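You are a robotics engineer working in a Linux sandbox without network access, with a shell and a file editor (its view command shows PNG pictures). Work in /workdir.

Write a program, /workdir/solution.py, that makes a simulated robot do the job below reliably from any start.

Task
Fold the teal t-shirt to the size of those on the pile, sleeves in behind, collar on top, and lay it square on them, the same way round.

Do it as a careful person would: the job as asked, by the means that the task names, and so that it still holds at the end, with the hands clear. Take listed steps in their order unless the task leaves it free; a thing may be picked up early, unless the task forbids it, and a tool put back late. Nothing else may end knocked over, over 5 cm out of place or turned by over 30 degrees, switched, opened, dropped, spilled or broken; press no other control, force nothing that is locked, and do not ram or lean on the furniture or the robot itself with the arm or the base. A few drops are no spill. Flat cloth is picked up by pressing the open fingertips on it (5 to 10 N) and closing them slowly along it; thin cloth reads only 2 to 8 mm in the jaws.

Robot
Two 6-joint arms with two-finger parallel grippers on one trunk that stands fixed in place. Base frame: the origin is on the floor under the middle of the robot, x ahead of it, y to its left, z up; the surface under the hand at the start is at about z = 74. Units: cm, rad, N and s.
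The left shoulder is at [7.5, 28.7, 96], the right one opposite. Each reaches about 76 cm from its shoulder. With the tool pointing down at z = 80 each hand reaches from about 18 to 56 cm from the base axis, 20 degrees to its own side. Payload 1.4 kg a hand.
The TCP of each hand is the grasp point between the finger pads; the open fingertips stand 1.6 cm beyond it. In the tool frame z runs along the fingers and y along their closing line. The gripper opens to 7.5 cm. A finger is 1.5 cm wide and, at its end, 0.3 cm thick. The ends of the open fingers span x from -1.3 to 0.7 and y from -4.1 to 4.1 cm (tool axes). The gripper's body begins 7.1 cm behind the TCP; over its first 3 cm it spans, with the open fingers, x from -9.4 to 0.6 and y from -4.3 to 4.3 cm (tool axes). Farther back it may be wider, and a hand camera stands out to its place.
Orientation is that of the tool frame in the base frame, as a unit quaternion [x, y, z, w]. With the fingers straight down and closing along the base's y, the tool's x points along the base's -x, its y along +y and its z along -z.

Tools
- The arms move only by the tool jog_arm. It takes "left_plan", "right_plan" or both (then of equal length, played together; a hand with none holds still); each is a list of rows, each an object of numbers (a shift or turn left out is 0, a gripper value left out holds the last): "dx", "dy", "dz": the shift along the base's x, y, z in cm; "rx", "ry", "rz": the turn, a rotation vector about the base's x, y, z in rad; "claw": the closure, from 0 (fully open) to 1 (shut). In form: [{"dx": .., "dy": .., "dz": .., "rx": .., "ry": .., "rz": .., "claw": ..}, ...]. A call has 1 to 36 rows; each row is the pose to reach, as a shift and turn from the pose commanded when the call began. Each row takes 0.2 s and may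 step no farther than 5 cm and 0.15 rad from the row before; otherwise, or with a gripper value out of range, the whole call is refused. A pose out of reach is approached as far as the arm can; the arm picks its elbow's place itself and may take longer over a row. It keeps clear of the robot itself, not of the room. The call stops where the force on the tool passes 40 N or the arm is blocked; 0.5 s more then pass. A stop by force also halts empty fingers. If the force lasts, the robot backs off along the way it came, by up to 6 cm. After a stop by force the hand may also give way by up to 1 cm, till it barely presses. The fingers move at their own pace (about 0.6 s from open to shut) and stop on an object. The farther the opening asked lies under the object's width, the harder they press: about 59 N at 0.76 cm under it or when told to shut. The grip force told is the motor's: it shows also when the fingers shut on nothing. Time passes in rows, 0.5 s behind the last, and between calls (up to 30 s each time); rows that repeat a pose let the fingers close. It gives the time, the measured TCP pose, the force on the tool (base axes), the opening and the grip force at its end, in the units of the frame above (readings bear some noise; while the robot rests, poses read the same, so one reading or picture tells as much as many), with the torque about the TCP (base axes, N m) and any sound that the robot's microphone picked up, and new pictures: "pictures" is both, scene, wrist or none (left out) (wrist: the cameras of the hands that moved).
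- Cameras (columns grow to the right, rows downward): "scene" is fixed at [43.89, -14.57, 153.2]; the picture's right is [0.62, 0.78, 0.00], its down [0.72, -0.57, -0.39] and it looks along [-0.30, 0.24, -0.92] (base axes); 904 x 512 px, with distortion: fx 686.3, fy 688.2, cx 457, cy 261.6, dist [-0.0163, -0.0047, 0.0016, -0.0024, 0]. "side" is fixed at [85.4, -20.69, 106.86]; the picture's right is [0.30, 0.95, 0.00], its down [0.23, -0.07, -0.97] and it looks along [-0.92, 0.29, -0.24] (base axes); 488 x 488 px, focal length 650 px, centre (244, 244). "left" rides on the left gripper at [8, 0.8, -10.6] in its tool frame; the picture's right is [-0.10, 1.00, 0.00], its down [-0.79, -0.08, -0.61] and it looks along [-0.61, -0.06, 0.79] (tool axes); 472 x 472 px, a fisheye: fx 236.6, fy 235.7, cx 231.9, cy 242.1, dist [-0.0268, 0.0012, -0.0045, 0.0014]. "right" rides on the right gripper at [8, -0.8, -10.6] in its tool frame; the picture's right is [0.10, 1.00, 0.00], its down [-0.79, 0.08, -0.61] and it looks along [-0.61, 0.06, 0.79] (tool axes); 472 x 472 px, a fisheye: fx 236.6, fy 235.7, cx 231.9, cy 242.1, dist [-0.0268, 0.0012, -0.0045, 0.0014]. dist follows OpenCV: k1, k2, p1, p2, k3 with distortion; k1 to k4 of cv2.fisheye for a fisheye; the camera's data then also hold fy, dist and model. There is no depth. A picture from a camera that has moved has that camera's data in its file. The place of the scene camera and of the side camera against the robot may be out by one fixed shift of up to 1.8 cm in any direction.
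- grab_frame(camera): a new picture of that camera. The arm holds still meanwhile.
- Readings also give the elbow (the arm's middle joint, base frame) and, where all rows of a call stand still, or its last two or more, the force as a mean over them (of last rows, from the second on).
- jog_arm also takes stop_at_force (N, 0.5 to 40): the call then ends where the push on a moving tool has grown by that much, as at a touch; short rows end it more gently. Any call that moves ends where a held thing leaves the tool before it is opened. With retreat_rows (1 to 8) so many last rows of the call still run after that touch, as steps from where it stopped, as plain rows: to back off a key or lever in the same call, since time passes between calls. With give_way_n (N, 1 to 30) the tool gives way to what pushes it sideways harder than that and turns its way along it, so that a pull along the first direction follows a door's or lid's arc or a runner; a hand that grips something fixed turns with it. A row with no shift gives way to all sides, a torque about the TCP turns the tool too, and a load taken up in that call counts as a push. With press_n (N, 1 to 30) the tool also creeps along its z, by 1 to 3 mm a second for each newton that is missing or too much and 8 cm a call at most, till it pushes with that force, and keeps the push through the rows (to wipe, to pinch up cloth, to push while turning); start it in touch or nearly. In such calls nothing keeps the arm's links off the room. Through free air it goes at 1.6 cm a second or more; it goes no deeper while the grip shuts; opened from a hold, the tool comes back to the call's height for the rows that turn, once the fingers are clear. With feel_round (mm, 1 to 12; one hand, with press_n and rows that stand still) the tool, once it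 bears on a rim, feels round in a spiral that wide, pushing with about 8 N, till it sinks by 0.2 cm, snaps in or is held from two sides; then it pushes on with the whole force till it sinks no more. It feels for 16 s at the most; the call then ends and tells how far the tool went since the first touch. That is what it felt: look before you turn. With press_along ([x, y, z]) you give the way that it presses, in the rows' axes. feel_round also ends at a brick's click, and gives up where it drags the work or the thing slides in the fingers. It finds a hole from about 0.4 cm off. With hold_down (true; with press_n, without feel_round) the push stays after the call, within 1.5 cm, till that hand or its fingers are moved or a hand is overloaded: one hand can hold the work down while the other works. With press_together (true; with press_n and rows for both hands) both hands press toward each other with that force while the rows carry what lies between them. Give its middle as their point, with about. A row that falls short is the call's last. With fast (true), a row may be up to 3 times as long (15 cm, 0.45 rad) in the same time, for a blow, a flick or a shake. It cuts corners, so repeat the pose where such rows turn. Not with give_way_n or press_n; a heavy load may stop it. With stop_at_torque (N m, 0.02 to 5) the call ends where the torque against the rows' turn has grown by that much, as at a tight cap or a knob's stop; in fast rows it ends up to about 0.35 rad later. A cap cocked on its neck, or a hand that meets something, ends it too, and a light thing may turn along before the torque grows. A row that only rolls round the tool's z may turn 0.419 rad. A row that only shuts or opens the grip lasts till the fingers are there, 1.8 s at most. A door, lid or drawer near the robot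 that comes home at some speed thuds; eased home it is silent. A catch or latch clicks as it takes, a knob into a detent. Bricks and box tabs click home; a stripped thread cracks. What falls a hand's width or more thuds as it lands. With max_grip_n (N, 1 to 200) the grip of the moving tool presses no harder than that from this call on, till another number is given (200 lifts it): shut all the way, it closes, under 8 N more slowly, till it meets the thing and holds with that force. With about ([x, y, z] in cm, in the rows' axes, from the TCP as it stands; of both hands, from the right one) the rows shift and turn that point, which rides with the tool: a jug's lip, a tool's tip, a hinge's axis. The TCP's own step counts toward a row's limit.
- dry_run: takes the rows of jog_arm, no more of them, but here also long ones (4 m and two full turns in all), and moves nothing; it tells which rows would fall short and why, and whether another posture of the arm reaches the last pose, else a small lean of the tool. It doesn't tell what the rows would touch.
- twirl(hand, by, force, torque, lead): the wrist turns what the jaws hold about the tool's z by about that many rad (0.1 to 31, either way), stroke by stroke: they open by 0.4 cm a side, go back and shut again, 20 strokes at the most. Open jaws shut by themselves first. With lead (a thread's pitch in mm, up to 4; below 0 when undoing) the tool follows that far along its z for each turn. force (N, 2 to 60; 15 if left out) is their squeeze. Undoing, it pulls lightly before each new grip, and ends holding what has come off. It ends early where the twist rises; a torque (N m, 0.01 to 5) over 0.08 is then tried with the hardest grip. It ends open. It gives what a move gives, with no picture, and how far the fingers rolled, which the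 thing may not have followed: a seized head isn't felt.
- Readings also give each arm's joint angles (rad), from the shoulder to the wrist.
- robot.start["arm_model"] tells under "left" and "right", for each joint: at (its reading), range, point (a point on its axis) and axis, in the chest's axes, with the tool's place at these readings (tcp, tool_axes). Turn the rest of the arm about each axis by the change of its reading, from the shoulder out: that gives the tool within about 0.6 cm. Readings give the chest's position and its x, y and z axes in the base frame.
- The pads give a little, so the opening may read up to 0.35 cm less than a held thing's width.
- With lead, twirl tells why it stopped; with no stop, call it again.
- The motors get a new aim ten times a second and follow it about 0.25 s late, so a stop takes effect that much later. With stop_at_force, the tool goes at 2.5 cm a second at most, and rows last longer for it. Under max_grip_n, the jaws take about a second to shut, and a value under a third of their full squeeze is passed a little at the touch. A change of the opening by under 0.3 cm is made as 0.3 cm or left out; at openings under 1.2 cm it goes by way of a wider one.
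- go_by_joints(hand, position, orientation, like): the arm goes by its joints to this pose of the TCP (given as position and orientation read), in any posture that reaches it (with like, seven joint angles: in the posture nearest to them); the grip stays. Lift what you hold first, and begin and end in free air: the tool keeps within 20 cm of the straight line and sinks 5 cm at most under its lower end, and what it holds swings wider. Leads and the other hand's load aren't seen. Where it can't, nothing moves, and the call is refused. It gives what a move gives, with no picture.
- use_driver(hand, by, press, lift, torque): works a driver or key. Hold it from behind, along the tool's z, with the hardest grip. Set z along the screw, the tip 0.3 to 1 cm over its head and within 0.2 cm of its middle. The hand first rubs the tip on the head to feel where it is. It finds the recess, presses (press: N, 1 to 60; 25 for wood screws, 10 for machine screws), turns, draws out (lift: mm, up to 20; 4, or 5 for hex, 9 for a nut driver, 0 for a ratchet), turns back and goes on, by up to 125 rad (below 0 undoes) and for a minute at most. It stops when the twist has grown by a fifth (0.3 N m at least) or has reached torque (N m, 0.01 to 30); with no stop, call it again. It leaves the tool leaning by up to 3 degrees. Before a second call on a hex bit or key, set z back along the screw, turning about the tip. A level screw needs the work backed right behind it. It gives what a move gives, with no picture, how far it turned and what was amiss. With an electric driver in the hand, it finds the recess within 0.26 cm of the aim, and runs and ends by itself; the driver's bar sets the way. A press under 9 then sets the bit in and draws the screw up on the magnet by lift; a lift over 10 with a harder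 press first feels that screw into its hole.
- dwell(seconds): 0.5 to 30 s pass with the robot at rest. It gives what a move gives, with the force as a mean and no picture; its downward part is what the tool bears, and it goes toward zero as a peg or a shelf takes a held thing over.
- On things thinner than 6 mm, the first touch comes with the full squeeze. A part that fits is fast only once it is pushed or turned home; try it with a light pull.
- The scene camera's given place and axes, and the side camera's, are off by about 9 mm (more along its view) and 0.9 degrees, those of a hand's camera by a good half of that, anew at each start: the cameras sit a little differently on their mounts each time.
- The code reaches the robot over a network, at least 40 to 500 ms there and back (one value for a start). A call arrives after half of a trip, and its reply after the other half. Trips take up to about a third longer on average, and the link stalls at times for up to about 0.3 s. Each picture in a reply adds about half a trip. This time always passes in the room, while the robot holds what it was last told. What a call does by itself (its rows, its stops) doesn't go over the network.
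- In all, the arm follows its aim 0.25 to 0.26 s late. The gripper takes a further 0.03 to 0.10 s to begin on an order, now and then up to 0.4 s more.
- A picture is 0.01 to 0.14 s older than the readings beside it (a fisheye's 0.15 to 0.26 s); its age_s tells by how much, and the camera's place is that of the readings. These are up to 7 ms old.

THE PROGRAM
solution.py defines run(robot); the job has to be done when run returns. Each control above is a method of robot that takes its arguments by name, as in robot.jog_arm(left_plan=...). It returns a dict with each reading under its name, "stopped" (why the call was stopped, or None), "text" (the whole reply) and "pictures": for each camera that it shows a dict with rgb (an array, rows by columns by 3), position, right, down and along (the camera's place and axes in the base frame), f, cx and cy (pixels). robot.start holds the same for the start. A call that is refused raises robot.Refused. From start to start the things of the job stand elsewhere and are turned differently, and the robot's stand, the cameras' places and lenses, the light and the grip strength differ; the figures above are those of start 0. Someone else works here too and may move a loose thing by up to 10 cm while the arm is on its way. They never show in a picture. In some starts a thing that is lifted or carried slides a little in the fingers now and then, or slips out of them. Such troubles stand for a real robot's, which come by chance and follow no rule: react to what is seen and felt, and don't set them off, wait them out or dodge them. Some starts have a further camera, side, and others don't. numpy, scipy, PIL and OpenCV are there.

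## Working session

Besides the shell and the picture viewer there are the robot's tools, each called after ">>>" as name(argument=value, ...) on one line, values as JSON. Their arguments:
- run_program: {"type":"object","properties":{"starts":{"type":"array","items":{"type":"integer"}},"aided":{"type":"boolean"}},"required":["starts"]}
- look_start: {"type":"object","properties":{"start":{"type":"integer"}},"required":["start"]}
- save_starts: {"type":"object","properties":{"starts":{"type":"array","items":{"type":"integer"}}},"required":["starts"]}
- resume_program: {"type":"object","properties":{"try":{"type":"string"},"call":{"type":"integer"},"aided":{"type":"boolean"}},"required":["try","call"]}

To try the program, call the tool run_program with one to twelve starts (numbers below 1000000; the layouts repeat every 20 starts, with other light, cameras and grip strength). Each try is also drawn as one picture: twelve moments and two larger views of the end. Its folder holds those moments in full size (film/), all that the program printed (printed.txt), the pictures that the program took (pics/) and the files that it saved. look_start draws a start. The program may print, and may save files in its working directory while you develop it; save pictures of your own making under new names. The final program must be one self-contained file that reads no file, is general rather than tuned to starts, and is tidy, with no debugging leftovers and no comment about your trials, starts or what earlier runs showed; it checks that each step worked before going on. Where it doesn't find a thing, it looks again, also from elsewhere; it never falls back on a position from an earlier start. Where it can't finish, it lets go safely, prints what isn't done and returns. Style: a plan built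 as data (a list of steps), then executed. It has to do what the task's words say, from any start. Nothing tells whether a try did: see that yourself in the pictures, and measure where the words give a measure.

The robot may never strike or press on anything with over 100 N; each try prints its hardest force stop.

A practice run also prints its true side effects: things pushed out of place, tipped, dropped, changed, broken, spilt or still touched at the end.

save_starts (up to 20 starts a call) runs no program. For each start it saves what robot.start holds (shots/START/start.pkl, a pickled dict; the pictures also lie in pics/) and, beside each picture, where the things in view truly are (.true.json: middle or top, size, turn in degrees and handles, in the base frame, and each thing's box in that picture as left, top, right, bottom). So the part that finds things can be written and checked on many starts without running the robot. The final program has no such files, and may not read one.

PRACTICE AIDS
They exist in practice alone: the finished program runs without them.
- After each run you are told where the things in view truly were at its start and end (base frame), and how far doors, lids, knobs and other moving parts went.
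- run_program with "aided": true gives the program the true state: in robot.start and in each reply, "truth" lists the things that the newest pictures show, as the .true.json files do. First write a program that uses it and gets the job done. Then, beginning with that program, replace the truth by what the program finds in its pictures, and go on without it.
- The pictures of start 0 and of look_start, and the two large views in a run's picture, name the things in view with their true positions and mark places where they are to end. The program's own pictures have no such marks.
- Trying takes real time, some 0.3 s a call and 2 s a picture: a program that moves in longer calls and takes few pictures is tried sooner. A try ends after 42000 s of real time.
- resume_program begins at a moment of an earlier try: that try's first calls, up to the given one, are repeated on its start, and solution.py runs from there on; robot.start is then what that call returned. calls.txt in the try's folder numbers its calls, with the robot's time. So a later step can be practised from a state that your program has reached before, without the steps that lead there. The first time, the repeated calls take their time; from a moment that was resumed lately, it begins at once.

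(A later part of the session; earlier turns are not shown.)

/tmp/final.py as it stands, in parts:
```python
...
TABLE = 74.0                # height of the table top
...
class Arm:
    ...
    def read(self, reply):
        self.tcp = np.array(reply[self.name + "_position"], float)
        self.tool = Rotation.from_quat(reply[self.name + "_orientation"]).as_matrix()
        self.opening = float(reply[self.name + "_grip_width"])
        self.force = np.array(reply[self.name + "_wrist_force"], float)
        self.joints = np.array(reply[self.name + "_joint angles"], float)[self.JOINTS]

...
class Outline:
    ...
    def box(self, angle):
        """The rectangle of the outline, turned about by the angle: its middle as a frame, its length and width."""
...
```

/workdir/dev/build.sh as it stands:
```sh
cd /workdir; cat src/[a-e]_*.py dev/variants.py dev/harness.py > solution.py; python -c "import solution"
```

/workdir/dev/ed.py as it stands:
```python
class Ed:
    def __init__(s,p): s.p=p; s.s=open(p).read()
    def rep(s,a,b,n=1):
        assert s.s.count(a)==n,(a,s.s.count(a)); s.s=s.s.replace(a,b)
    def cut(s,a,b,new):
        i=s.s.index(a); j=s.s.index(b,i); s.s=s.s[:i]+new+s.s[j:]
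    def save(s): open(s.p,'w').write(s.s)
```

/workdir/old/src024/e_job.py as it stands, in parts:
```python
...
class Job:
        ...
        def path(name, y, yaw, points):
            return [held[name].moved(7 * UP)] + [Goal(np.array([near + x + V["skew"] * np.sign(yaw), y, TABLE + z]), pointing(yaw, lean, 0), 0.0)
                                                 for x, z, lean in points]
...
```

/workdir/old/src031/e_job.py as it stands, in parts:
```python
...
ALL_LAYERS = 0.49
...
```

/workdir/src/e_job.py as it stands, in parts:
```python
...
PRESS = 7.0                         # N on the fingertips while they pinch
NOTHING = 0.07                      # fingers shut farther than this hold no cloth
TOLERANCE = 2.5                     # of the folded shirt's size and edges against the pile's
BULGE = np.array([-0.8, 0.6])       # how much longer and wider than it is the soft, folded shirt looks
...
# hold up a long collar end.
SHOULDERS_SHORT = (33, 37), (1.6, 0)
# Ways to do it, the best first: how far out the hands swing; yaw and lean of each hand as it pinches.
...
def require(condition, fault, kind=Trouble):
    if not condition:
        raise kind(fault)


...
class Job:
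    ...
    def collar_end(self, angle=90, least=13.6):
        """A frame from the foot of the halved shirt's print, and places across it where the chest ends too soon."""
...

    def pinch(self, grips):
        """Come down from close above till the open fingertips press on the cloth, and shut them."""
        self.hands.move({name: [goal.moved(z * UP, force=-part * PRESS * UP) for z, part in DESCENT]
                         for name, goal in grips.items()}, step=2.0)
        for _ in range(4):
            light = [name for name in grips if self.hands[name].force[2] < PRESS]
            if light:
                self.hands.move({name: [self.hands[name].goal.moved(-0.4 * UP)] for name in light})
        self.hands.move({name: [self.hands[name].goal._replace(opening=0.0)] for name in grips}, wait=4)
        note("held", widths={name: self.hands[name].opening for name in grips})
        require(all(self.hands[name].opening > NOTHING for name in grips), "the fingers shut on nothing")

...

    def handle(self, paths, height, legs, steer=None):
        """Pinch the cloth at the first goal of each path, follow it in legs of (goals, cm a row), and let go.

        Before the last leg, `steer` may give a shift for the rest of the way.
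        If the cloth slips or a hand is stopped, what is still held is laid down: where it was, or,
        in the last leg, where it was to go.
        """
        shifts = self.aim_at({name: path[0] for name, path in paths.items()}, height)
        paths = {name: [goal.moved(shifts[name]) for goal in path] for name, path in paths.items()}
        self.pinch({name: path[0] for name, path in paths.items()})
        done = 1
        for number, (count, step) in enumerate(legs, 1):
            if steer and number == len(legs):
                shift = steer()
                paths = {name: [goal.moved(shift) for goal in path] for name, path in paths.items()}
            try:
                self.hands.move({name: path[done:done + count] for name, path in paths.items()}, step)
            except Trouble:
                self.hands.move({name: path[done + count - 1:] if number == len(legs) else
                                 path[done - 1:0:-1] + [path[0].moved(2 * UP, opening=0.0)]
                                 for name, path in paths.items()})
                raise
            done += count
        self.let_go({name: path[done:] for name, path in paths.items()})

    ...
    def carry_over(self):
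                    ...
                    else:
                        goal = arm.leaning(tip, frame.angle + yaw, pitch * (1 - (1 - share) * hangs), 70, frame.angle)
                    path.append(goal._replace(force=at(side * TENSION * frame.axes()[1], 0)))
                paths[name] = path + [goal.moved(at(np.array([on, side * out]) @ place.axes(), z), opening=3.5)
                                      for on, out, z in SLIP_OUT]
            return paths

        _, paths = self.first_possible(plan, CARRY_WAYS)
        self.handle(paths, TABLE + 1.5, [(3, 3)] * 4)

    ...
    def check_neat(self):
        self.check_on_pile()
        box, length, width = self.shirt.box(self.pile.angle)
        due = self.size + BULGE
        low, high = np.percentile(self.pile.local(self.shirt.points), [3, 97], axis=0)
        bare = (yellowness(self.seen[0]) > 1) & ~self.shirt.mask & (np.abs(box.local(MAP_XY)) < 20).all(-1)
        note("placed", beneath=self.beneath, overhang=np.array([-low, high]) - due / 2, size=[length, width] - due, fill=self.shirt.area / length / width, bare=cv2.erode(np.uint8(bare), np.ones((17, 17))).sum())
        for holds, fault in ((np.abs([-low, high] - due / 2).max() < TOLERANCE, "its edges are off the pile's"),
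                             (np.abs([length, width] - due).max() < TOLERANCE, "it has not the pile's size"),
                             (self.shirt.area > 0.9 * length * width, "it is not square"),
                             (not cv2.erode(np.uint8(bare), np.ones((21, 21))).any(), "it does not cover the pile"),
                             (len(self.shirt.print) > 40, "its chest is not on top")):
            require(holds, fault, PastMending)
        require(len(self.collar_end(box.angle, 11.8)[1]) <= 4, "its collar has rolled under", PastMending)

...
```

```bash
cd /workdir && cp -r src old/src057 && python - <<'E'
exec(open('dev/ed.py').read()); e=Ed('src/e_job.py')
e.rep("SHOULDERS_SHORT = (33, 37), (1.6, 0)","SHOULDERS_SHORT = (33, 37), (2.0, 0)")
e.rep("""NOTHING = 0.07                      # fingers shut farther than this hold no cloth
""","""ONE_LAYER, ALL_LAYERS = 0.07, 0.42  # fingers shut farther than this do not hold that much cloth
""")
e.rep("    def pinch(self, grips):","    def pinch(self, grips, least):")
e.rep("""require(all(self.hands[name].opening > NOTHING for name in grips), "the fingers shut on nothing")""",
"""require(all(self.hands[name].opening > least for name in grips), "the fingers took too little cloth")""")
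e.rep("def handle(self, paths, height, legs, steer=None):","def handle(self, paths, height, legs, steer=None, least=ONE_LAYER):")
e.rep("self.pinch({name: path[0] for name, path in paths.items()})","self.pinch({name: path[0] for name, path in paths.items()}, least)")
e.rep("self.handle(paths, TABLE + 1.5, [(3, 3)] * 4)","self.handle(paths, TABLE + 1.5, [(3, 3)] * 4, least=ALL_LAYERS)")
e.rep("self.collar_end(box.angle, 11.8)[1]) <= 4","self.collar_end(box.angle, 12.4)[1]) <= 2")
e.save()
E
cat > dev/variants.py <<'E'
V = dict(film=())
class Once(float):
    left = 1
    def __lt__(self, other):
        if self.left:
            self.left -= 1
            return False
        return float(self) < other
def variant(number):
    k = number // 20 % 12
    return dict(ALL_LAYERS=Once(0.42)) if k < 6 else {}
E
cat dev/harness.py; sh dev/build.sh; python dev/fake.py 4 10 2>&1 | tail -8; python -c "print([(n, n//20%12) for n in range(9360,9600,20)])"
```

```text
# ---- development harness
import os, pickle, time, traceback, sys
LOG = []
def _short(v):
    if isinstance(v, np.ndarray): return np.round(v, 2).tolist()
    if isinstance(v, (float, np.floating)): return round(float(v), 2)
    if isinstance(v, Goal): return _short(v.tip)
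    if isinstance(v, dict): return {k: _short(x) for k, x in v.items()}
    if isinstance(v, (tuple, list)): return [_short(x) for x in v]
    return v
def _plain(v):
    if isinstance(v, dict): return {k: _plain(x) for k, x in v.items()}
    if isinstance(v, (tuple, list)): return [_plain(x) for x in v]
    return v
def _stack():
    f, names = sys._getframe(), []
    while f:
        if f.f_code.co_filename == _stack.__code__.co_filename and f.f_code.co_name[0] not in '_<' and f.f_code.co_name not in ('run', 'note', 'call', 'attempt', 'fault_in'): names.append(f.f_code.co_name)
        f = f.f_back
    return '/'.join(names[::-1])
def note(tag, **data):
    LOG.append(dict(kind='note', tag=tag, where=_stack(), **_plain(data)))
    open('log.txt', 'a').write(f"  # {tag} {_short(data)}\n")
class Recorder:
    def __init__(s, robot): s.r, s.start, s.Refused, s.t0, s.n, s.truth = robot, robot.start, robot.Refused, time.time(), 0, None
    def __getattr__(s, name):
        def call(**kw):
            where = _stack()
            if name == 'jog_arm' and any(w in where for w in V.get('film', ())) and 'survey' not in where and 'pinch' not in where and 'aim_at' not in where: kw = dict(kw, pictures='both')
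            rep = getattr(s.r, name)(**kw); s.n += 1; s.truth = rep.get('truth', s.truth)
            LOG.append(dict(kind=name, n=s.n, where=where, args=kw, reply=rep))
            o = f"{s.n} {name} {where} t={rep.get('time_s')} real={time.time()-s.t0:.0f} stop={rep.get('stopped')}"
            if name == 'jog_arm':
                for h in HANDS:
                    if h + '_plan' in kw: o += f" | {h[0]} n={len(kw[h+'_plan'])} p={rep[h+'_position']} F={rep[h+'_wrist_force']} w={rep[h+'_grip_width']} g={rep[h+'_grasp_force']}"
            open('log.txt', 'a').write(o + '\n')
            return rep
        return call
_move, _view, _run = Hands.move, Arm.view, run
def _move2(self, paths, *a, **k):
    _move(self, paths, *a, **k)
    note('miss', **{h: self[h].truly(self[h].joints)[0] - self[h].goal.tip for h in paths})
def _view2(self, picture, strict=False):
    v = _view(self, picture, strict)
    if v is None: return v
    LOG.append(dict(kind='view', where=_stack(), name=self.name, errors=self.errors.copy(), data={k: x for k, x in v.__dict__.items() if k not in ('edges', 'lengths')}))
    return v
Hands.move, Arm.view = _move2, _view2
def run(robot):
    number = int(os.getcwd().split('start')[-1].split('_')[0])
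    V.update(variant(number))
    globals().update({k: v for k, v in V.items() if k.isupper()})
    note('variant', **V)
    try:
        _run(Recorder(robot))
    except Exception:
        print(traceback.format_exc().splitlines()[-1][-150:]); open('log.txt', 'a').write(traceback.format_exc())
    finally:
        pickle.dump(LOG, open('log.pkl', 'wb'))
While trying to lay the shirt on the pile: the fingers took too little cloth.
Not done: leave it smooth and square there (it has not the pile's size).
0, 0.01]}

[(9360, 0), (9380, 1), (9400, 2), (9420, 3), (9440, 4), (9460, 5), (9480, 6), (9500, 7), (9520, 8), (9540, 9), (9560, 10), (9580, 11)]
```

>>> run_program(starts=[9367,9380,9412,9423,9455,9478,9487,9507,9525,9556,9579,9591], aided=true)

```text
start 9367: the program crashed; ended at 183 s after 97 calls; force stops 0; side effects: none; picture: runs/058_start9367/film.png
truly, at the start (base frame, cm): teal t-shirt middle [30.7, -2.2, 75.2], its own corners (two of the hem, then the upper outer ends) [[36.2, 15.5, 75.1], [32.0, 12.2, 74.2], [44.5, 3.9, 74.9], [33.3, -11.6, 74.6]], the middle of its top edge [34.0, -19.6, 74.2], 47% lying open; folded yellow t-shirt middle [32.5, -40.8, 77.1], turned -71.0 degrees; folded white t-shirt middle [32.3, -40.3, 75.0], turned -74.0 degrees; checked napkin middle [68.9, -0.5, 75.3], its own corners [[83.1, 14.2, 74.0], [57.3, 17.0, 74.0], [58.0, -17.0, 74.0], [74.2, -18.6, 74.0]], 65% lying open
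truly, at the end (base frame, cm): teal t-shirt middle [31.5, -39.9, 79.4], its own corners (two of the hem, then the upper outer ends) [[38.0, -32.5, 79.0], [38.2, -38.9, 79.0], [35.5, -42.4, 79.3], [32.8, -40.7, 80.8]], the middle of its top edge [42.3, -37.8, 78.3], 29% lying open; folded yellow t-shirt middle [32.4, -40.0, 77.1], turned -75.0 degrees; folded white t-shirt middle [32.3, -39.7, 75.0], turned -76.0 degrees; bread basket middle [69.0, 34.0, 76.0], turned 90.0 degrees
While trying to lay the shirt on the pile: the fingers took too little cloth.
The shirt lies folded on the pile.
Traceback (most recent call last):
  File "solution.py", line 1326, in run
    pickle.dump(LOG, open('log.pkl', 'wb'))
    ~~~~~~~~~~~^^^^^^^^^^^^^^^^^^^^^^^^^^^^
_pickle.PicklingError: Can't pickle <class '<run_path>.Once'>: import of module '<run_path>' failed

start 9380: the program crashed; ended at 219 s after 114 calls; force stops 0; side effects: none; picture: runs/058_start9380/film.png
truly, at the start (base frame, cm): teal t-shirt middle [39.4, 2.7, 75.2], its own corners (two of the hem, then the upper outer ends) [[42.2, 21.0, 75.1], [38.6, 17.2, 74.2], [52.2, 10.7, 74.9], [43.3, -6.2, 74.6]], the middle of its top edge [45.2, -14.0, 74.2], 47% lying open; folded yellow t-shirt middle [45.3, -38.8, 77.1], turned -102.0 degrees; folded white t-shirt middle [45.1, -38.8, 75.0], turned -104.0 degrees
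truly, at the end (base frame, cm): teal t-shirt middle [44.6, -37.7, 79.3], its own corners (two of the hem, then the upper outer ends) [[53.3, -33.7, 79.7], [50.0, -42.5, 79.2], [49.6, -35.3, 78.7], [44.8, -37.6, 79.1]], the middle of its top edge [55.8, -40.1, 78.3], 30% lying open; folded yellow t-shirt middle [44.9, -37.0, 77.1], turned -103.0 degrees; folded white t-shirt middle [44.6, -37.4, 75.0], turned -104.0 degrees; wooden cruet stand middle [73.6, -34.0, 75.3], turned 90.0 degrees
While trying to lay the shirt on the pile: the fingers took too little cloth.
The shirt lies folded on the pile.
Traceback (most recent call last):
  File "solution.py", line 1326, in run
    pickle.dump(LOG, open('log.pkl', 'wb'))
    ~~~~~~~~~~~^^^^^^^^^^^^^^^^^^^^^^^^^^^^
_pickle.PicklingError: Can't pickle <class '<run_path>.Once'>: import of module '<run_path>' failed

start 9412: the program crashed; ended at 226 s after 121 calls; force stops 0; side effects: none; picture: runs/058_start9412/film.png
truly, at the start (base frame, cm): teal t-shirt middle [30.5, -2.2, 75.2], its own corners (two of the hem, then the upper outer ends) [[37.9, 14.8, 75.1], [33.4, 12.0, 74.2], [44.9, 2.4, 74.9], [32.0, -11.8, 74.6]], the middle of its top edge [31.9, -19.9, 74.2], 47% lying open; folded yellow t-shirt middle [38.1, -39.6, 77.1], turned -104.0 degrees; folded white t-shirt middle [38.0, -39.4, 75.0], turned -106.0 degrees
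truly, at the end (base frame, cm): teal t-shirt middle [37.5, -38.0, 79.5], its own corners (two of the hem, then the upper outer ends) [[44.2, -35.7, 79.1], [41.3, -41.6, 79.1], [43.0, -35.8, 79.3], [38.7, -40.2, 79.5]], the middle of its top edge [48.7, -41.8, 78.3], 29% lying open; folded yellow t-shirt middle [38.5, -38.3, 77.1], turned -108.0 degrees; folded white t-shirt middle [38.1, -38.2, 75.0], turned -109.0 degrees
While trying to lay the shirt on the pile: the fingers took too little cloth.
The shirt lies folded on the pile.
Traceback (most recent call last):
  File "solution.py", line 1326, in run
    pickle.dump(LOG, open('log.pkl', 'wb'))
    ~~~~~~~~~~~^^^^^^^^^^^^^^^^^^^^^^^^^^^^
_pickle.PicklingError: Can't pickle <class '<run_path>.Once'>: import of module '<run_path>' failed

start 9423: the program crashed; ended at 197 s after 103 calls; force stops 0; side effects: none; picture: runs/058_start9423/film.png
truly, at the start (base frame, cm): teal t-shirt middle [42.8, 2.5, 75.2], its own corners (two of the hem, then the upper outer ends) [[45.0, 20.9, 75.1], [41.5, 16.9, 74.2], [55.3, 11.0, 74.8], [47.0, -6.3, 74.6]], the middle of its top edge [49.2, -14.0, 74.2], 46% lying open; folded yellow t-shirt middle [48.0, -37.9, 77.1], turned -122.0 degrees; folded white t-shirt middle [47.8, -37.1, 75.0], turned -124.0 degrees
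truly, at the end (base frame, cm): teal t-shirt middle [45.6, -35.2, 79.5], its own corners (two of the hem, then the upper outer ends) [[52.8, -34.2, 79.3], [47.5, -42.3, 79.1], [50.7, -36.4, 78.7], [47.0, -37.2, 79.5]], the middle of its top edge [55.0, -42.4, 78.3], 31% lying open; folded yellow t-shirt middle [46.4, -35.7, 77.1], turned -126.0 degrees; folded white t-shirt middle [46.3, -35.1, 75.0], turned -127.0 degrees; wooden cruet stand middle [73.6, -34.0, 75.3], turned 90.0 degrees
While trying to lay the shirt on the pile: the fingers took too little cloth.
The shirt lies folded on the pile.
Traceback (most recent call last):
  File "solution.py", line 1326, in run
    pickle.dump(LOG, open('log.pkl', 'wb'))
    ~~~~~~~~~~~^^^^^^^^^^^^^^^^^^^^^^^^^^^^
_pickle.PicklingError: Can't pickle <class '<run_path>.Once'>: import of module '<run_path>' failed

start 9455: the program crashed; ended at 210 s after 110 calls; force stops 0; side effects: none; picture: runs/058_start9455/film.png
truly, at the start (base frame, cm): teal t-shirt middle [37.8, 2.6, 75.2], its own corners (two of the hem, then the upper outer ends) [[47.2, 18.6, 75.1], [42.4, 16.4, 74.2], [52.7, 5.3, 74.9], [38.1, -7.2, 74.6]], the middle of its top edge [37.0, -15.1, 74.2], 47% lying open; folded yellow t-shirt middle [40.2, -36.1, 77.1], turned -91.0 degrees; folded white t-shirt middle [40.0, -36.0, 75.0], turned -94.0 degrees
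truly, at the end (base frame, cm): teal t-shirt middle [38.3, -35.4, 79.4], its own corners (two of the hem, then the upper outer ends) [[44.6, -30.4, 79.4], [44.3, -40.0, 79.3], [42.4, -31.1, 79.5], [39.6, -37.0, 79.2]], the middle of its top edge [50.1, -36.9, 78.3], 30% lying open; folded yellow t-shirt middle [39.8, -35.3, 77.1], turned -94.0 degrees; folded white t-shirt middle [39.8, -35.6, 75.0], turned -95.0 degrees
While trying to lay the shirt on the pile: the fingers took too little cloth.
The shirt lies folded on the pile.
Traceback (most recent call last):
  File "solution.py", line 1326, in run
    pickle.dump(LOG, open('log.pkl', 'wb'))
    ~~~~~~~~~~~^^^^^^^^^^^^^^^^^^^^^^^^^^^^
_pickle.PicklingError: Can't pickle <class '<run_path>.Once'>: import of module '<run_path>' failed

start 9478: the program crashed; ended at 199 s after 112 calls; force stops 0; side effects: none; picture: runs/058_start9478/film.png
truly, at the start (base frame, cm): teal t-shirt middle [46.9, 3.5, 75.2], its own corners (two of the hem, then the upper outer ends) [[50.9, 21.6, 75.1], [47.0, 18.0, 74.2], [60.2, 10.7, 74.8], [50.2, -5.7, 74.6]], the middle of its top edge [51.6, -13.6, 74.2], 47% lying open; folded yellow t-shirt middle [41.9, -34.5, 77.1], turned -84.0 degrees; folded white t-shirt middle [41.9, -33.8, 75.0], turned -86.0 degrees
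truly, at the end (base frame, cm): teal t-shirt middle [40.5, -33.6, 79.5], its own corners (two of the hem, then the upper outer ends) [[47.4, -27.1, 78.9], [46.1, -34.9, 79.1], [44.4, -30.3, 78.7], [41.1, -32.5, 79.3]], the middle of its top edge [52.1, -31.2, 78.3], 28% lying open; folded yellow t-shirt middle [41.6, -34.3, 77.1], turned -84.0 degrees; folded white t-shirt middle [41.7, -33.4, 75.0], turned -82.0 degrees
While trying to lay the shirt on the pile: the fingers took too little cloth.
The shirt lies folded on the pile.
Traceback (most recent call last):
  File "solution.py", line 1326, in run
    pickle.dump(LOG, open('log.pkl', 'wb'))
    ~~~~~~~~~~~^^^^^^^^^^^^^^^^^^^^^^^^^^^^
_pickle.PicklingError: Can't pickle <class '<run_path>.Once'>: import of module '<run_path>' failed

start 9487: the program ran to its end; ended at 168 s after 83 calls; force stops 0; side effects: none; picture: runs/058_start9487/film.png
truly, at the start (base frame, cm): teal t-shirt middle [30.7, -2.2, 75.2], its own corners (two of the hem, then the upper outer ends) [[36.2, 15.5, 75.1], [32.0, 12.2, 74.2], [44.5, 3.9, 74.9], [33.3, -11.6, 74.6]], the middle of its top edge [34.0, -19.6, 74.2], 47% lying open; folded yellow t-shirt middle [32.5, -40.8, 77.1], turned -71.0 degrees; folded white t-shirt middle [32.3, -40.3, 75.0], turned -74.0 degrees
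truly, at the end (base frame, cm): teal t-shirt middle [31.3, -39.6, 79.6], its own corners (two of the hem, then the upper outer ends) [[37.1, -32.2, 79.7], [37.3, -38.6, 79.3], [35.0, -45.5, 80.1], [33.0, -40.0, 79.2]], the middle of its top edge [42.7, -36.6, 78.3], 29% lying open; folded yellow t-shirt middle [32.3, -39.9, 77.1], turned -75.0 degrees; folded white t-shirt middle [32.2, -39.6, 75.0], turned -76.0 degrees; bread basket middle [69.0, 34.0, 76.0], turned 90.0 degrees
The shirt lies folded on the pile.

start 9507: the program ran to its end; ended at 188 s after 92 calls; force stops 0; side effects: none; picture: runs/058_start9507/film.png
truly, at the start (base frame, cm): teal t-shirt middle [30.7, -2.2, 75.2], its own corners (two of the hem, then the upper outer ends) [[36.2, 15.5, 75.1], [32.0, 12.2, 74.2], [44.5, 3.9, 74.9], [33.3, -11.6, 74.6]], the middle of its top edge [34.0, -19.6, 74.2], 47% lying open; folded yellow t-shirt middle [32.5, -40.8, 77.1], turned -71.0 degrees; folded white t-shirt middle [32.3, -40.3, 75.0], turned -74.0 degrees
truly, at the end (base frame, cm): teal t-shirt middle [31.1, -41.8, 79.4], its own corners (two of the hem, then the upper outer ends) [[35.8, -34.9, 78.9], [36.8, -42.4, 78.9], [35.0, -45.3, 79.7], [34.4, -42.3, 80.4]], the middle of its top edge [43.0, -39.0, 78.3], 30% lying open; folded yellow t-shirt middle [32.6, -40.5, 77.1], turned -76.0 degrees; folded white t-shirt middle [32.5, -40.2, 75.0], turned -77.0 degrees; bread basket middle [69.0, 34.0, 76.0], turned 90.0 degrees
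The shirt lies folded on the pile.

start 9525: the program ran to its end; ended at 140 s after 66 calls; force stops 0; side effects: none; picture: runs/058_start9525/film.png
truly, at the start (base frame, cm): teal t-shirt middle [36.2, 10.5, 75.2], its own corners (two of the hem, then the upper outer ends) [[44.6, 27.1, 75.1], [39.9, 24.5, 74.2], [50.9, 14.2, 74.8], [37.2, 0.8, 74.6]], the middle of its top edge [36.6, -7.2, 74.2], 47% lying open; folded yellow t-shirt middle [36.0, -27.9, 77.1], turned -92.0 degrees; folded white t-shirt middle [35.9, -27.8, 75.0], turned -95.0 degrees
truly, at the end (base frame, cm): teal t-shirt middle [34.8, -27.5, 79.5], its own corners (two of the hem, then the upper outer ends) [[40.7, -24.2, 79.0], [40.8, -29.1, 79.0], [39.9, -22.6, 79.4], [36.9, -31.0, 79.5]], the middle of its top edge [46.3, -30.3, 78.3], 27% lying open; folded yellow t-shirt middle [36.0, -27.9, 77.1], turned -92.0 degrees; folded white t-shirt middle [35.9, -27.8, 75.0], turned -95.0 degrees
The shirt lies folded on the pile.

start 9556: the program ran to its end; ended at 174 s after 87 calls; force stops 0; side effects: none; picture: runs/058_start9556/film.png
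truly, at the start (base frame, cm): teal t-shirt middle [31.4, 3.2, 75.2], its own corners (two of the hem, then the upper outer ends) [[38.2, 20.4, 75.1], [33.8, 17.5, 74.2], [45.7, 8.2, 74.8], [33.2, -6.4, 74.6]], the middle of its top edge [33.4, -14.4, 74.2], 47% lying open; folded yellow t-shirt middle [38.2, -41.2, 77.1], turned -76.0 degrees; folded white t-shirt middle [38.0, -40.3, 75.0], turned -78.0 degrees; checked napkin middle [68.9, -0.5, 75.3], its own corners [[83.1, 14.2, 74.0], [57.3, 17.0, 74.0], [58.0, -17.0, 74.0], [74.2, -18.6, 74.0]], 65% lying open
truly, at the end (base frame, cm): teal t-shirt middle [36.2, -40.5, 79.6], its own corners (two of the hem, then the upper outer ends) [[43.2, -36.8, 79.2], [39.6, -42.5, 79.3], [39.2, -47.0, 79.6], [37.7, -39.6, 79.0]], the middle of its top edge [48.4, -39.6, 78.3], 30% lying open; folded yellow t-shirt middle [38.0, -40.5, 77.1], turned -79.0 degrees; folded white t-shirt middle [38.1, -39.9, 75.0], turned -81.0 degrees; bread basket middle [69.0, 34.0, 76.0], turned 90.0 degrees; wooden cruet stand middle [63.6, -34.0, 75.3], turned 90.0 degrees
The shirt lies folded on the pile.

start 9579: the program ran to its end; ended at 212 s after 95 calls; force stops 0; side effects: none; picture: runs/058_start9579/film.png
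truly, at the start (base frame, cm): teal t-shirt middle [36.5, 5.4, 75.2], its own corners (two of the hem, then the upper outer ends) [[45.9, 21.4, 75.1], [41.1, 19.2, 74.2], [51.4, 8.2, 74.8], [36.9, -4.4, 74.6]], the middle of its top edge [35.7, -12.3, 74.2], 47% lying open; folded yellow t-shirt middle [40.2, -39.7, 77.1], turned -112.0 degrees; folded white t-shirt middle [40.0, -38.9, 75.0], turned -114.0 degrees; wooden cruet stand middle [68.6, -34.0, 75.3], turned 90.0 degrees
truly, at the end (base frame, cm): teal t-shirt middle [39.0, -39.0, 79.4], its own corners (two of the hem, then the upper outer ends) [[47.4, -36.8, 79.1], [42.7, -45.7, 79.0], [44.9, -37.6, 78.8], [39.8, -40.8, 79.1]], the middle of its top edge [49.2, -44.6, 78.3], 31% lying open; folded yellow t-shirt middle [40.0, -38.9, 77.1], turned -115.0 degrees; folded white t-shirt middle [39.7, -38.2, 75.0], turned -116.0 degrees; wooden cruet stand middle [68.6, -34.0, 75.3], turned 90.0 degrees
The shirt lies folded on the pile.

start 9591: the program ran to its end; ended at 168 s after 82 calls; force stops 0; side effects: none; picture: runs/058_start9591/film.png
truly, at the start (base frame, cm): teal t-shirt middle [36.6, -11.9, 75.2], its own corners (two of the hem, then the upper outer ends) [[40.3, 6.3, 75.1], [36.5, 2.6, 74.2], [49.8, -4.5, 74.9], [40.1, -21.0, 74.6]], the middle of its top edge [41.6, -28.9, 74.2], 47% lying open; folded yellow t-shirt middle [50.4, -49.9, 77.1], turned -87.0 degrees; folded white t-shirt middle [50.5, -49.5, 75.0], turned -89.0 degrees
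truly, at the end (base frame, cm): teal t-shirt middle [48.9, -49.2, 79.4], its own corners (two of the hem, then the upper outer ends) [[54.7, -43.3, 79.3], [54.7, -51.9, 79.0], [51.5, -46.3, 79.6], [50.1, -50.3, 80.1]], the middle of its top edge [61.0, -48.3, 78.3], 31% lying open; folded yellow t-shirt middle [50.0, -48.8, 77.1], turned -86.0 degrees; folded white t-shirt middle [50.1, -48.5, 75.0], turned -87.0 degrees
The shirt lies folded on the pile.
```

```bash
cd /workdir && cat > runs/058.txt <<'E'
9367 31.5 -39.9 42.3 -37.8 32.4 -40.0 -75
9380 44.6 -37.7 55.8 -40.1 44.9 -37.0 -103
9412 37.5 -38.0 48.7 -41.8 38.5 -38.3 -108
9423 45.6 -35.2 55.0 -42.4 46.4 -35.7 -126
9455 38.3 -35.4 50.1 -36.9 39.8 -35.3 -94
9478 40.5 -33.6 52.1 -31.2 41.6 -34.3 -84
9487 31.3 -39.6 42.7 -36.6 32.3 -39.9 -75
9507 31.1 -41.8 43.0 -39.0 32.6 -40.5 -76
9525 34.8 -27.5 46.3 -30.3 36.0 -27.9 -92
9556 36.2 -40.5 48.4 -39.6 38.0 -40.5 -79
9579 39.0 -39.0 49.2 -44.6 40.0 -38.9 -115
9591 48.9 -49.2 61.0 -48.3 50.0 -48.8 -86
E
python dev/fin.py 058 < runs/058.txt
```

```text
start   length width fill rough turn | middle s,t | neck s,t | edges back,front,left,right
9367   20.7  19.2  0.96  3.5    2 | [-0.8 -0.3] [-1.3  0.4] [-0.6 -1.3  0.6 -0.2]
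9380   21.2  20.3  0.96  2.6    2 | [-0.1  0.7] [-0.1  0.6] [-0.8 -0.6  0.1  1.5]
9412   21.7  19.2  0.94  2.9    1 | [-1.  0.] [-0.7  0.2] [ 0.2 -1.1  0.3  0.2]
9423   22.8  20.7  0.93  3.0    3 | [-0.9  0.1] [-0.6  0.4] [ 0.7 -0.5  1.1  1.1]
9455   21.9  19.8  0.95  3.2    0 | [-1.5  0.2] [-1.1  0.9] [ 0.7 -1.3  0.4  0.7]
9478   21.7  18.7  0.95  3.5    4 | [-1.  -0.8] [-0.7 -2. ] [ 0.4 -1.2  1.3 -0.6]
9487   20.9  18.8  0.96  4.5    3 | [-0.9 -0.5] [-0.6 -0.5] [-0.4 -1.4  0.6 -0.3]
9507   21.6  19.7  0.94  3.7    5 | [-1.8  0.9] [-1.   1.1] [ 0.8 -1.7 -0.6  1.9]
9525   21.2  18.4  0.95  2.6   -4 | [-1.2 -0.4] [-1.1  2. ] [ 0.1 -1.6  0.5 -0.1]
9556   22.4  19.8  0.94  4.9    1 | [-1.8 -0.3] [-1.1  1.1] [ 1.3 -1.4  1.   0. ]
9579   21.9  20.2  0.96  2.4   -2 | [-0.9  0.5] [-0.7  1.3] [ 0.1 -0.9  0.3  1.2]
9591   20.8  20.5  0.77  3.6    1 | [-1.1  0.3] [-0.4  0.3] [-0.4 -1.4  0.3  1.7]
```

View /workdir/view/g.jpg

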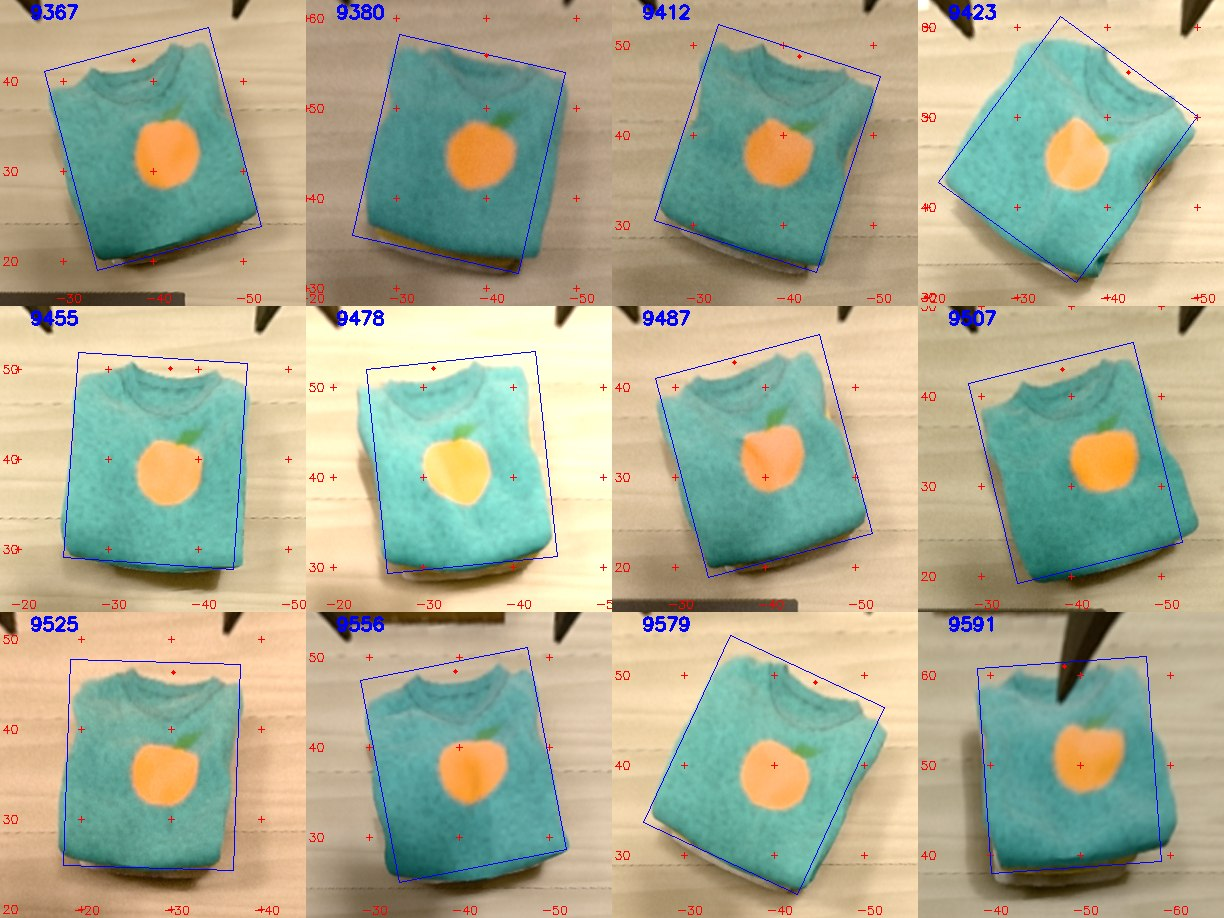

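```bash
cd /workdir && python dev/fin.py 050 < runs/050.txt; cat dev/lt.py | head -30; python dev/lt.py 057 049 2>&1 | tail -32
```

```text
start   length width fill rough turn | middle s,t | neck s,t | edges back,front,left,right
101000   21.2  20.1  0.95  3.7    3 | [ 0.2 -0.3] [ 0.4 -1.2] [-1.2 -0.2  1.1  0.5]
101025   21.7  18.8  0.94  3.2    1 | [-1.2  0.1] [-0.3  1.1] [ 0.3 -1.3 -0.1  0.2]
101047   21.4  19.8  0.93  3.9    1 | [-2.  0.] [-3.   1.1] [ 0.8 -1.7  0.7  0.4]
101069   22.0  20.0  0.96  3.4    2 | [-0.7  0.1] [0.1 0. ] [ 0.2 -1.   0.7  1. ]
101092   21.9  20.4  0.93  3.1   -2 | [-1. -0.] [-0.6  1.1] [ 0.3 -1.   1.1  0.8]
101115   21.4  18.3  0.93  4.0    2 | [-1.  -0.1] [-0.7  0.3] [ 0.1 -1.5  0.4 -0.6]
101137   21.4  19.6  0.95  4.2    3 | [-0.8 -0.4] [-0.4 -1.3] [-0.3 -1.1  0.7  0.4]
101143   22.4  19.5  0.94  3.4    0 | [-0.8  1.1] [-0.2  1.9] [ 0.1 -0.4 -0.6  1.3]
101171   21.5  21.0  0.96  1.9    0 | [-0.9  0.9] [-0.6  1.4] [ 0.1 -0.9  0.2  1.9]
101196   22.0  20.1  0.94  3.6   -3 | [-1.   1.1] [-0.5  2.7] [ 0.3 -0.8 -0.5  1.8]
101218   21.4  19.5  0.94  3.3    1 | [-1.9  0.5] [-2.1  1.2] [ 0.9 -2.1 -0.2  1. ]
101239   22.2  20.4  0.95  3.3    1 | [-1.1  0.3] [-0.2  0.6] [ 0.4 -0.8  0.6  1. ]
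exec(open('dev/load.py').read())
# lt.py RUNS: true lengths (neck to back corners) on the table and on the pile
R=[]; S=((1,-1),(1,1),(-1,1),(-1,-1))
for run in sys.argv[1:]:
  for d in sorted(glob.glob(f'runs/{run}_*')):
    if not os.path.exists(d+'/log.pkl'): continue
    L=load(d); ix=lambda tag:[i for i,e in enumerate(L) if e.get('tag')==tag]
    if not ix('placed'): continue
    tr=lambda i,n='teal': next(thing(x['reply'].get('truth'),n) for x in L[:i][::-1] if 'reply' in x and thing(x['reply'].get('truth'),n))
    ic=ix('carry')[0]; C=L[ic]; t1=tr(ic); B=Frame(np.array(C['box'][0]),C['box'][1]); c1=B.local(np.array(t1['corners'])[:,:2]); c1=np.array([corner(c1,a,b) for a,b in S])
    n1=B.local(np.array(t1['neck'][:2])); h1=B.local(np.array(t1['own_corners'])[:2,:2])
    ip=ix('placed')[0]; t2=tr(ip); y=tr(ip,'yellow t'); P=Frame(np.array(y['centre'][:2]),y['yaw']+90); c2=P.local(np.array(t2['corners'])[:,:2]); c2=np.array([corner(c2,a,b) for a,b in S])
    n2=P.local(np.array(t2['neck'][:2])); h2=P.local(np.array(t2['own_corners'])[:2,:2])
    b1,b2=c1[2:,0].mean(),c2[2:,0].mean(); pl=L[ip]
    R.append([int(run),int(d.split('start')[-1]),C['length'],C.get('hang',np.nan),n1[0]-b1,c1[:2,0].mean()-b1,*(h1[:,0]-b1),n2[0]-b2,c2[:2,0].mean()-b2,*(h2[:,0]-b2),max(n2[0]+0.7,c2[:,0].max())-c2[:,0].min(),pl.get('size',[np.nan])[0]+22.1,b2+11.45,n2[0]-11.45,t1['top_z']-74,t2['top_z']-78.2,P.angle,P.origin[0]])
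R=np.array(R); N='run n len0 hang neck1 shld1 hemL1 hemR1 neck2 shld2 hemL2 hemR2 span lImg back front h1 h2 ang px'.split(); print(' '.join('%5s'%k for k in N))
for run in np.unique(R[:,0]):
    r=R[R[:,0]==run]; print('%5d %5d'%(run,len(r)),' '.join('%5.1f'%v for v in np.nanmean(r[:,2:],0)))
print('sd         ',' '.join('%5.1f'%v for v in np.nanstd(R[:,2:],0)))
print('min        ',' '.join('%5.1f'%v for v in np.nanmin(R[:,2:],0)))
print('max        ',' '.join('%5.1f'%v for v in np.nanmax(R[:,2:],0)))
pickle.dump((R,N),open('/tmp/lt.pkl','wb'))
  run     n  len0  hang neck1 shld1 hemL1 hemR1 neck2 shld2 hemL2 hemR2  span  lImg  back front    h1    h2   ang    px
   49    12  23.0  15.4  22.3  21.6  16.7  15.7  21.1  20.5  15.1  14.3  22.4  21.9   1.3  -0.5   3.7   3.9  14.7  40.1
   57    12  22.6  15.5  21.7  21.2  17.2  16.6  20.9  20.5  14.6  15.5  22.1  21.8   0.9  -1.1   3.7   4.1   3.5  32.7
sd            0.5   0.2   0.7   0.5   0.6   0.7   0.5   0.5   3.1   0.9   0.7   0.7   0.5   0.5   0.4   0.4   8.3   5.0
min          21.8  15.2  21.0  20.2  16.1  14.9  19.9  19.7   0.6  13.6  20.6  20.9  -0.1  -1.8   3.2   3.5  -2.0  31.2
max          23.6  15.8  23.3  22.4  18.7  17.6  21.9  21.6  17.6  16.6  23.8  24.4   2.0   0.4   5.2   5.2  24.0  45.0
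```

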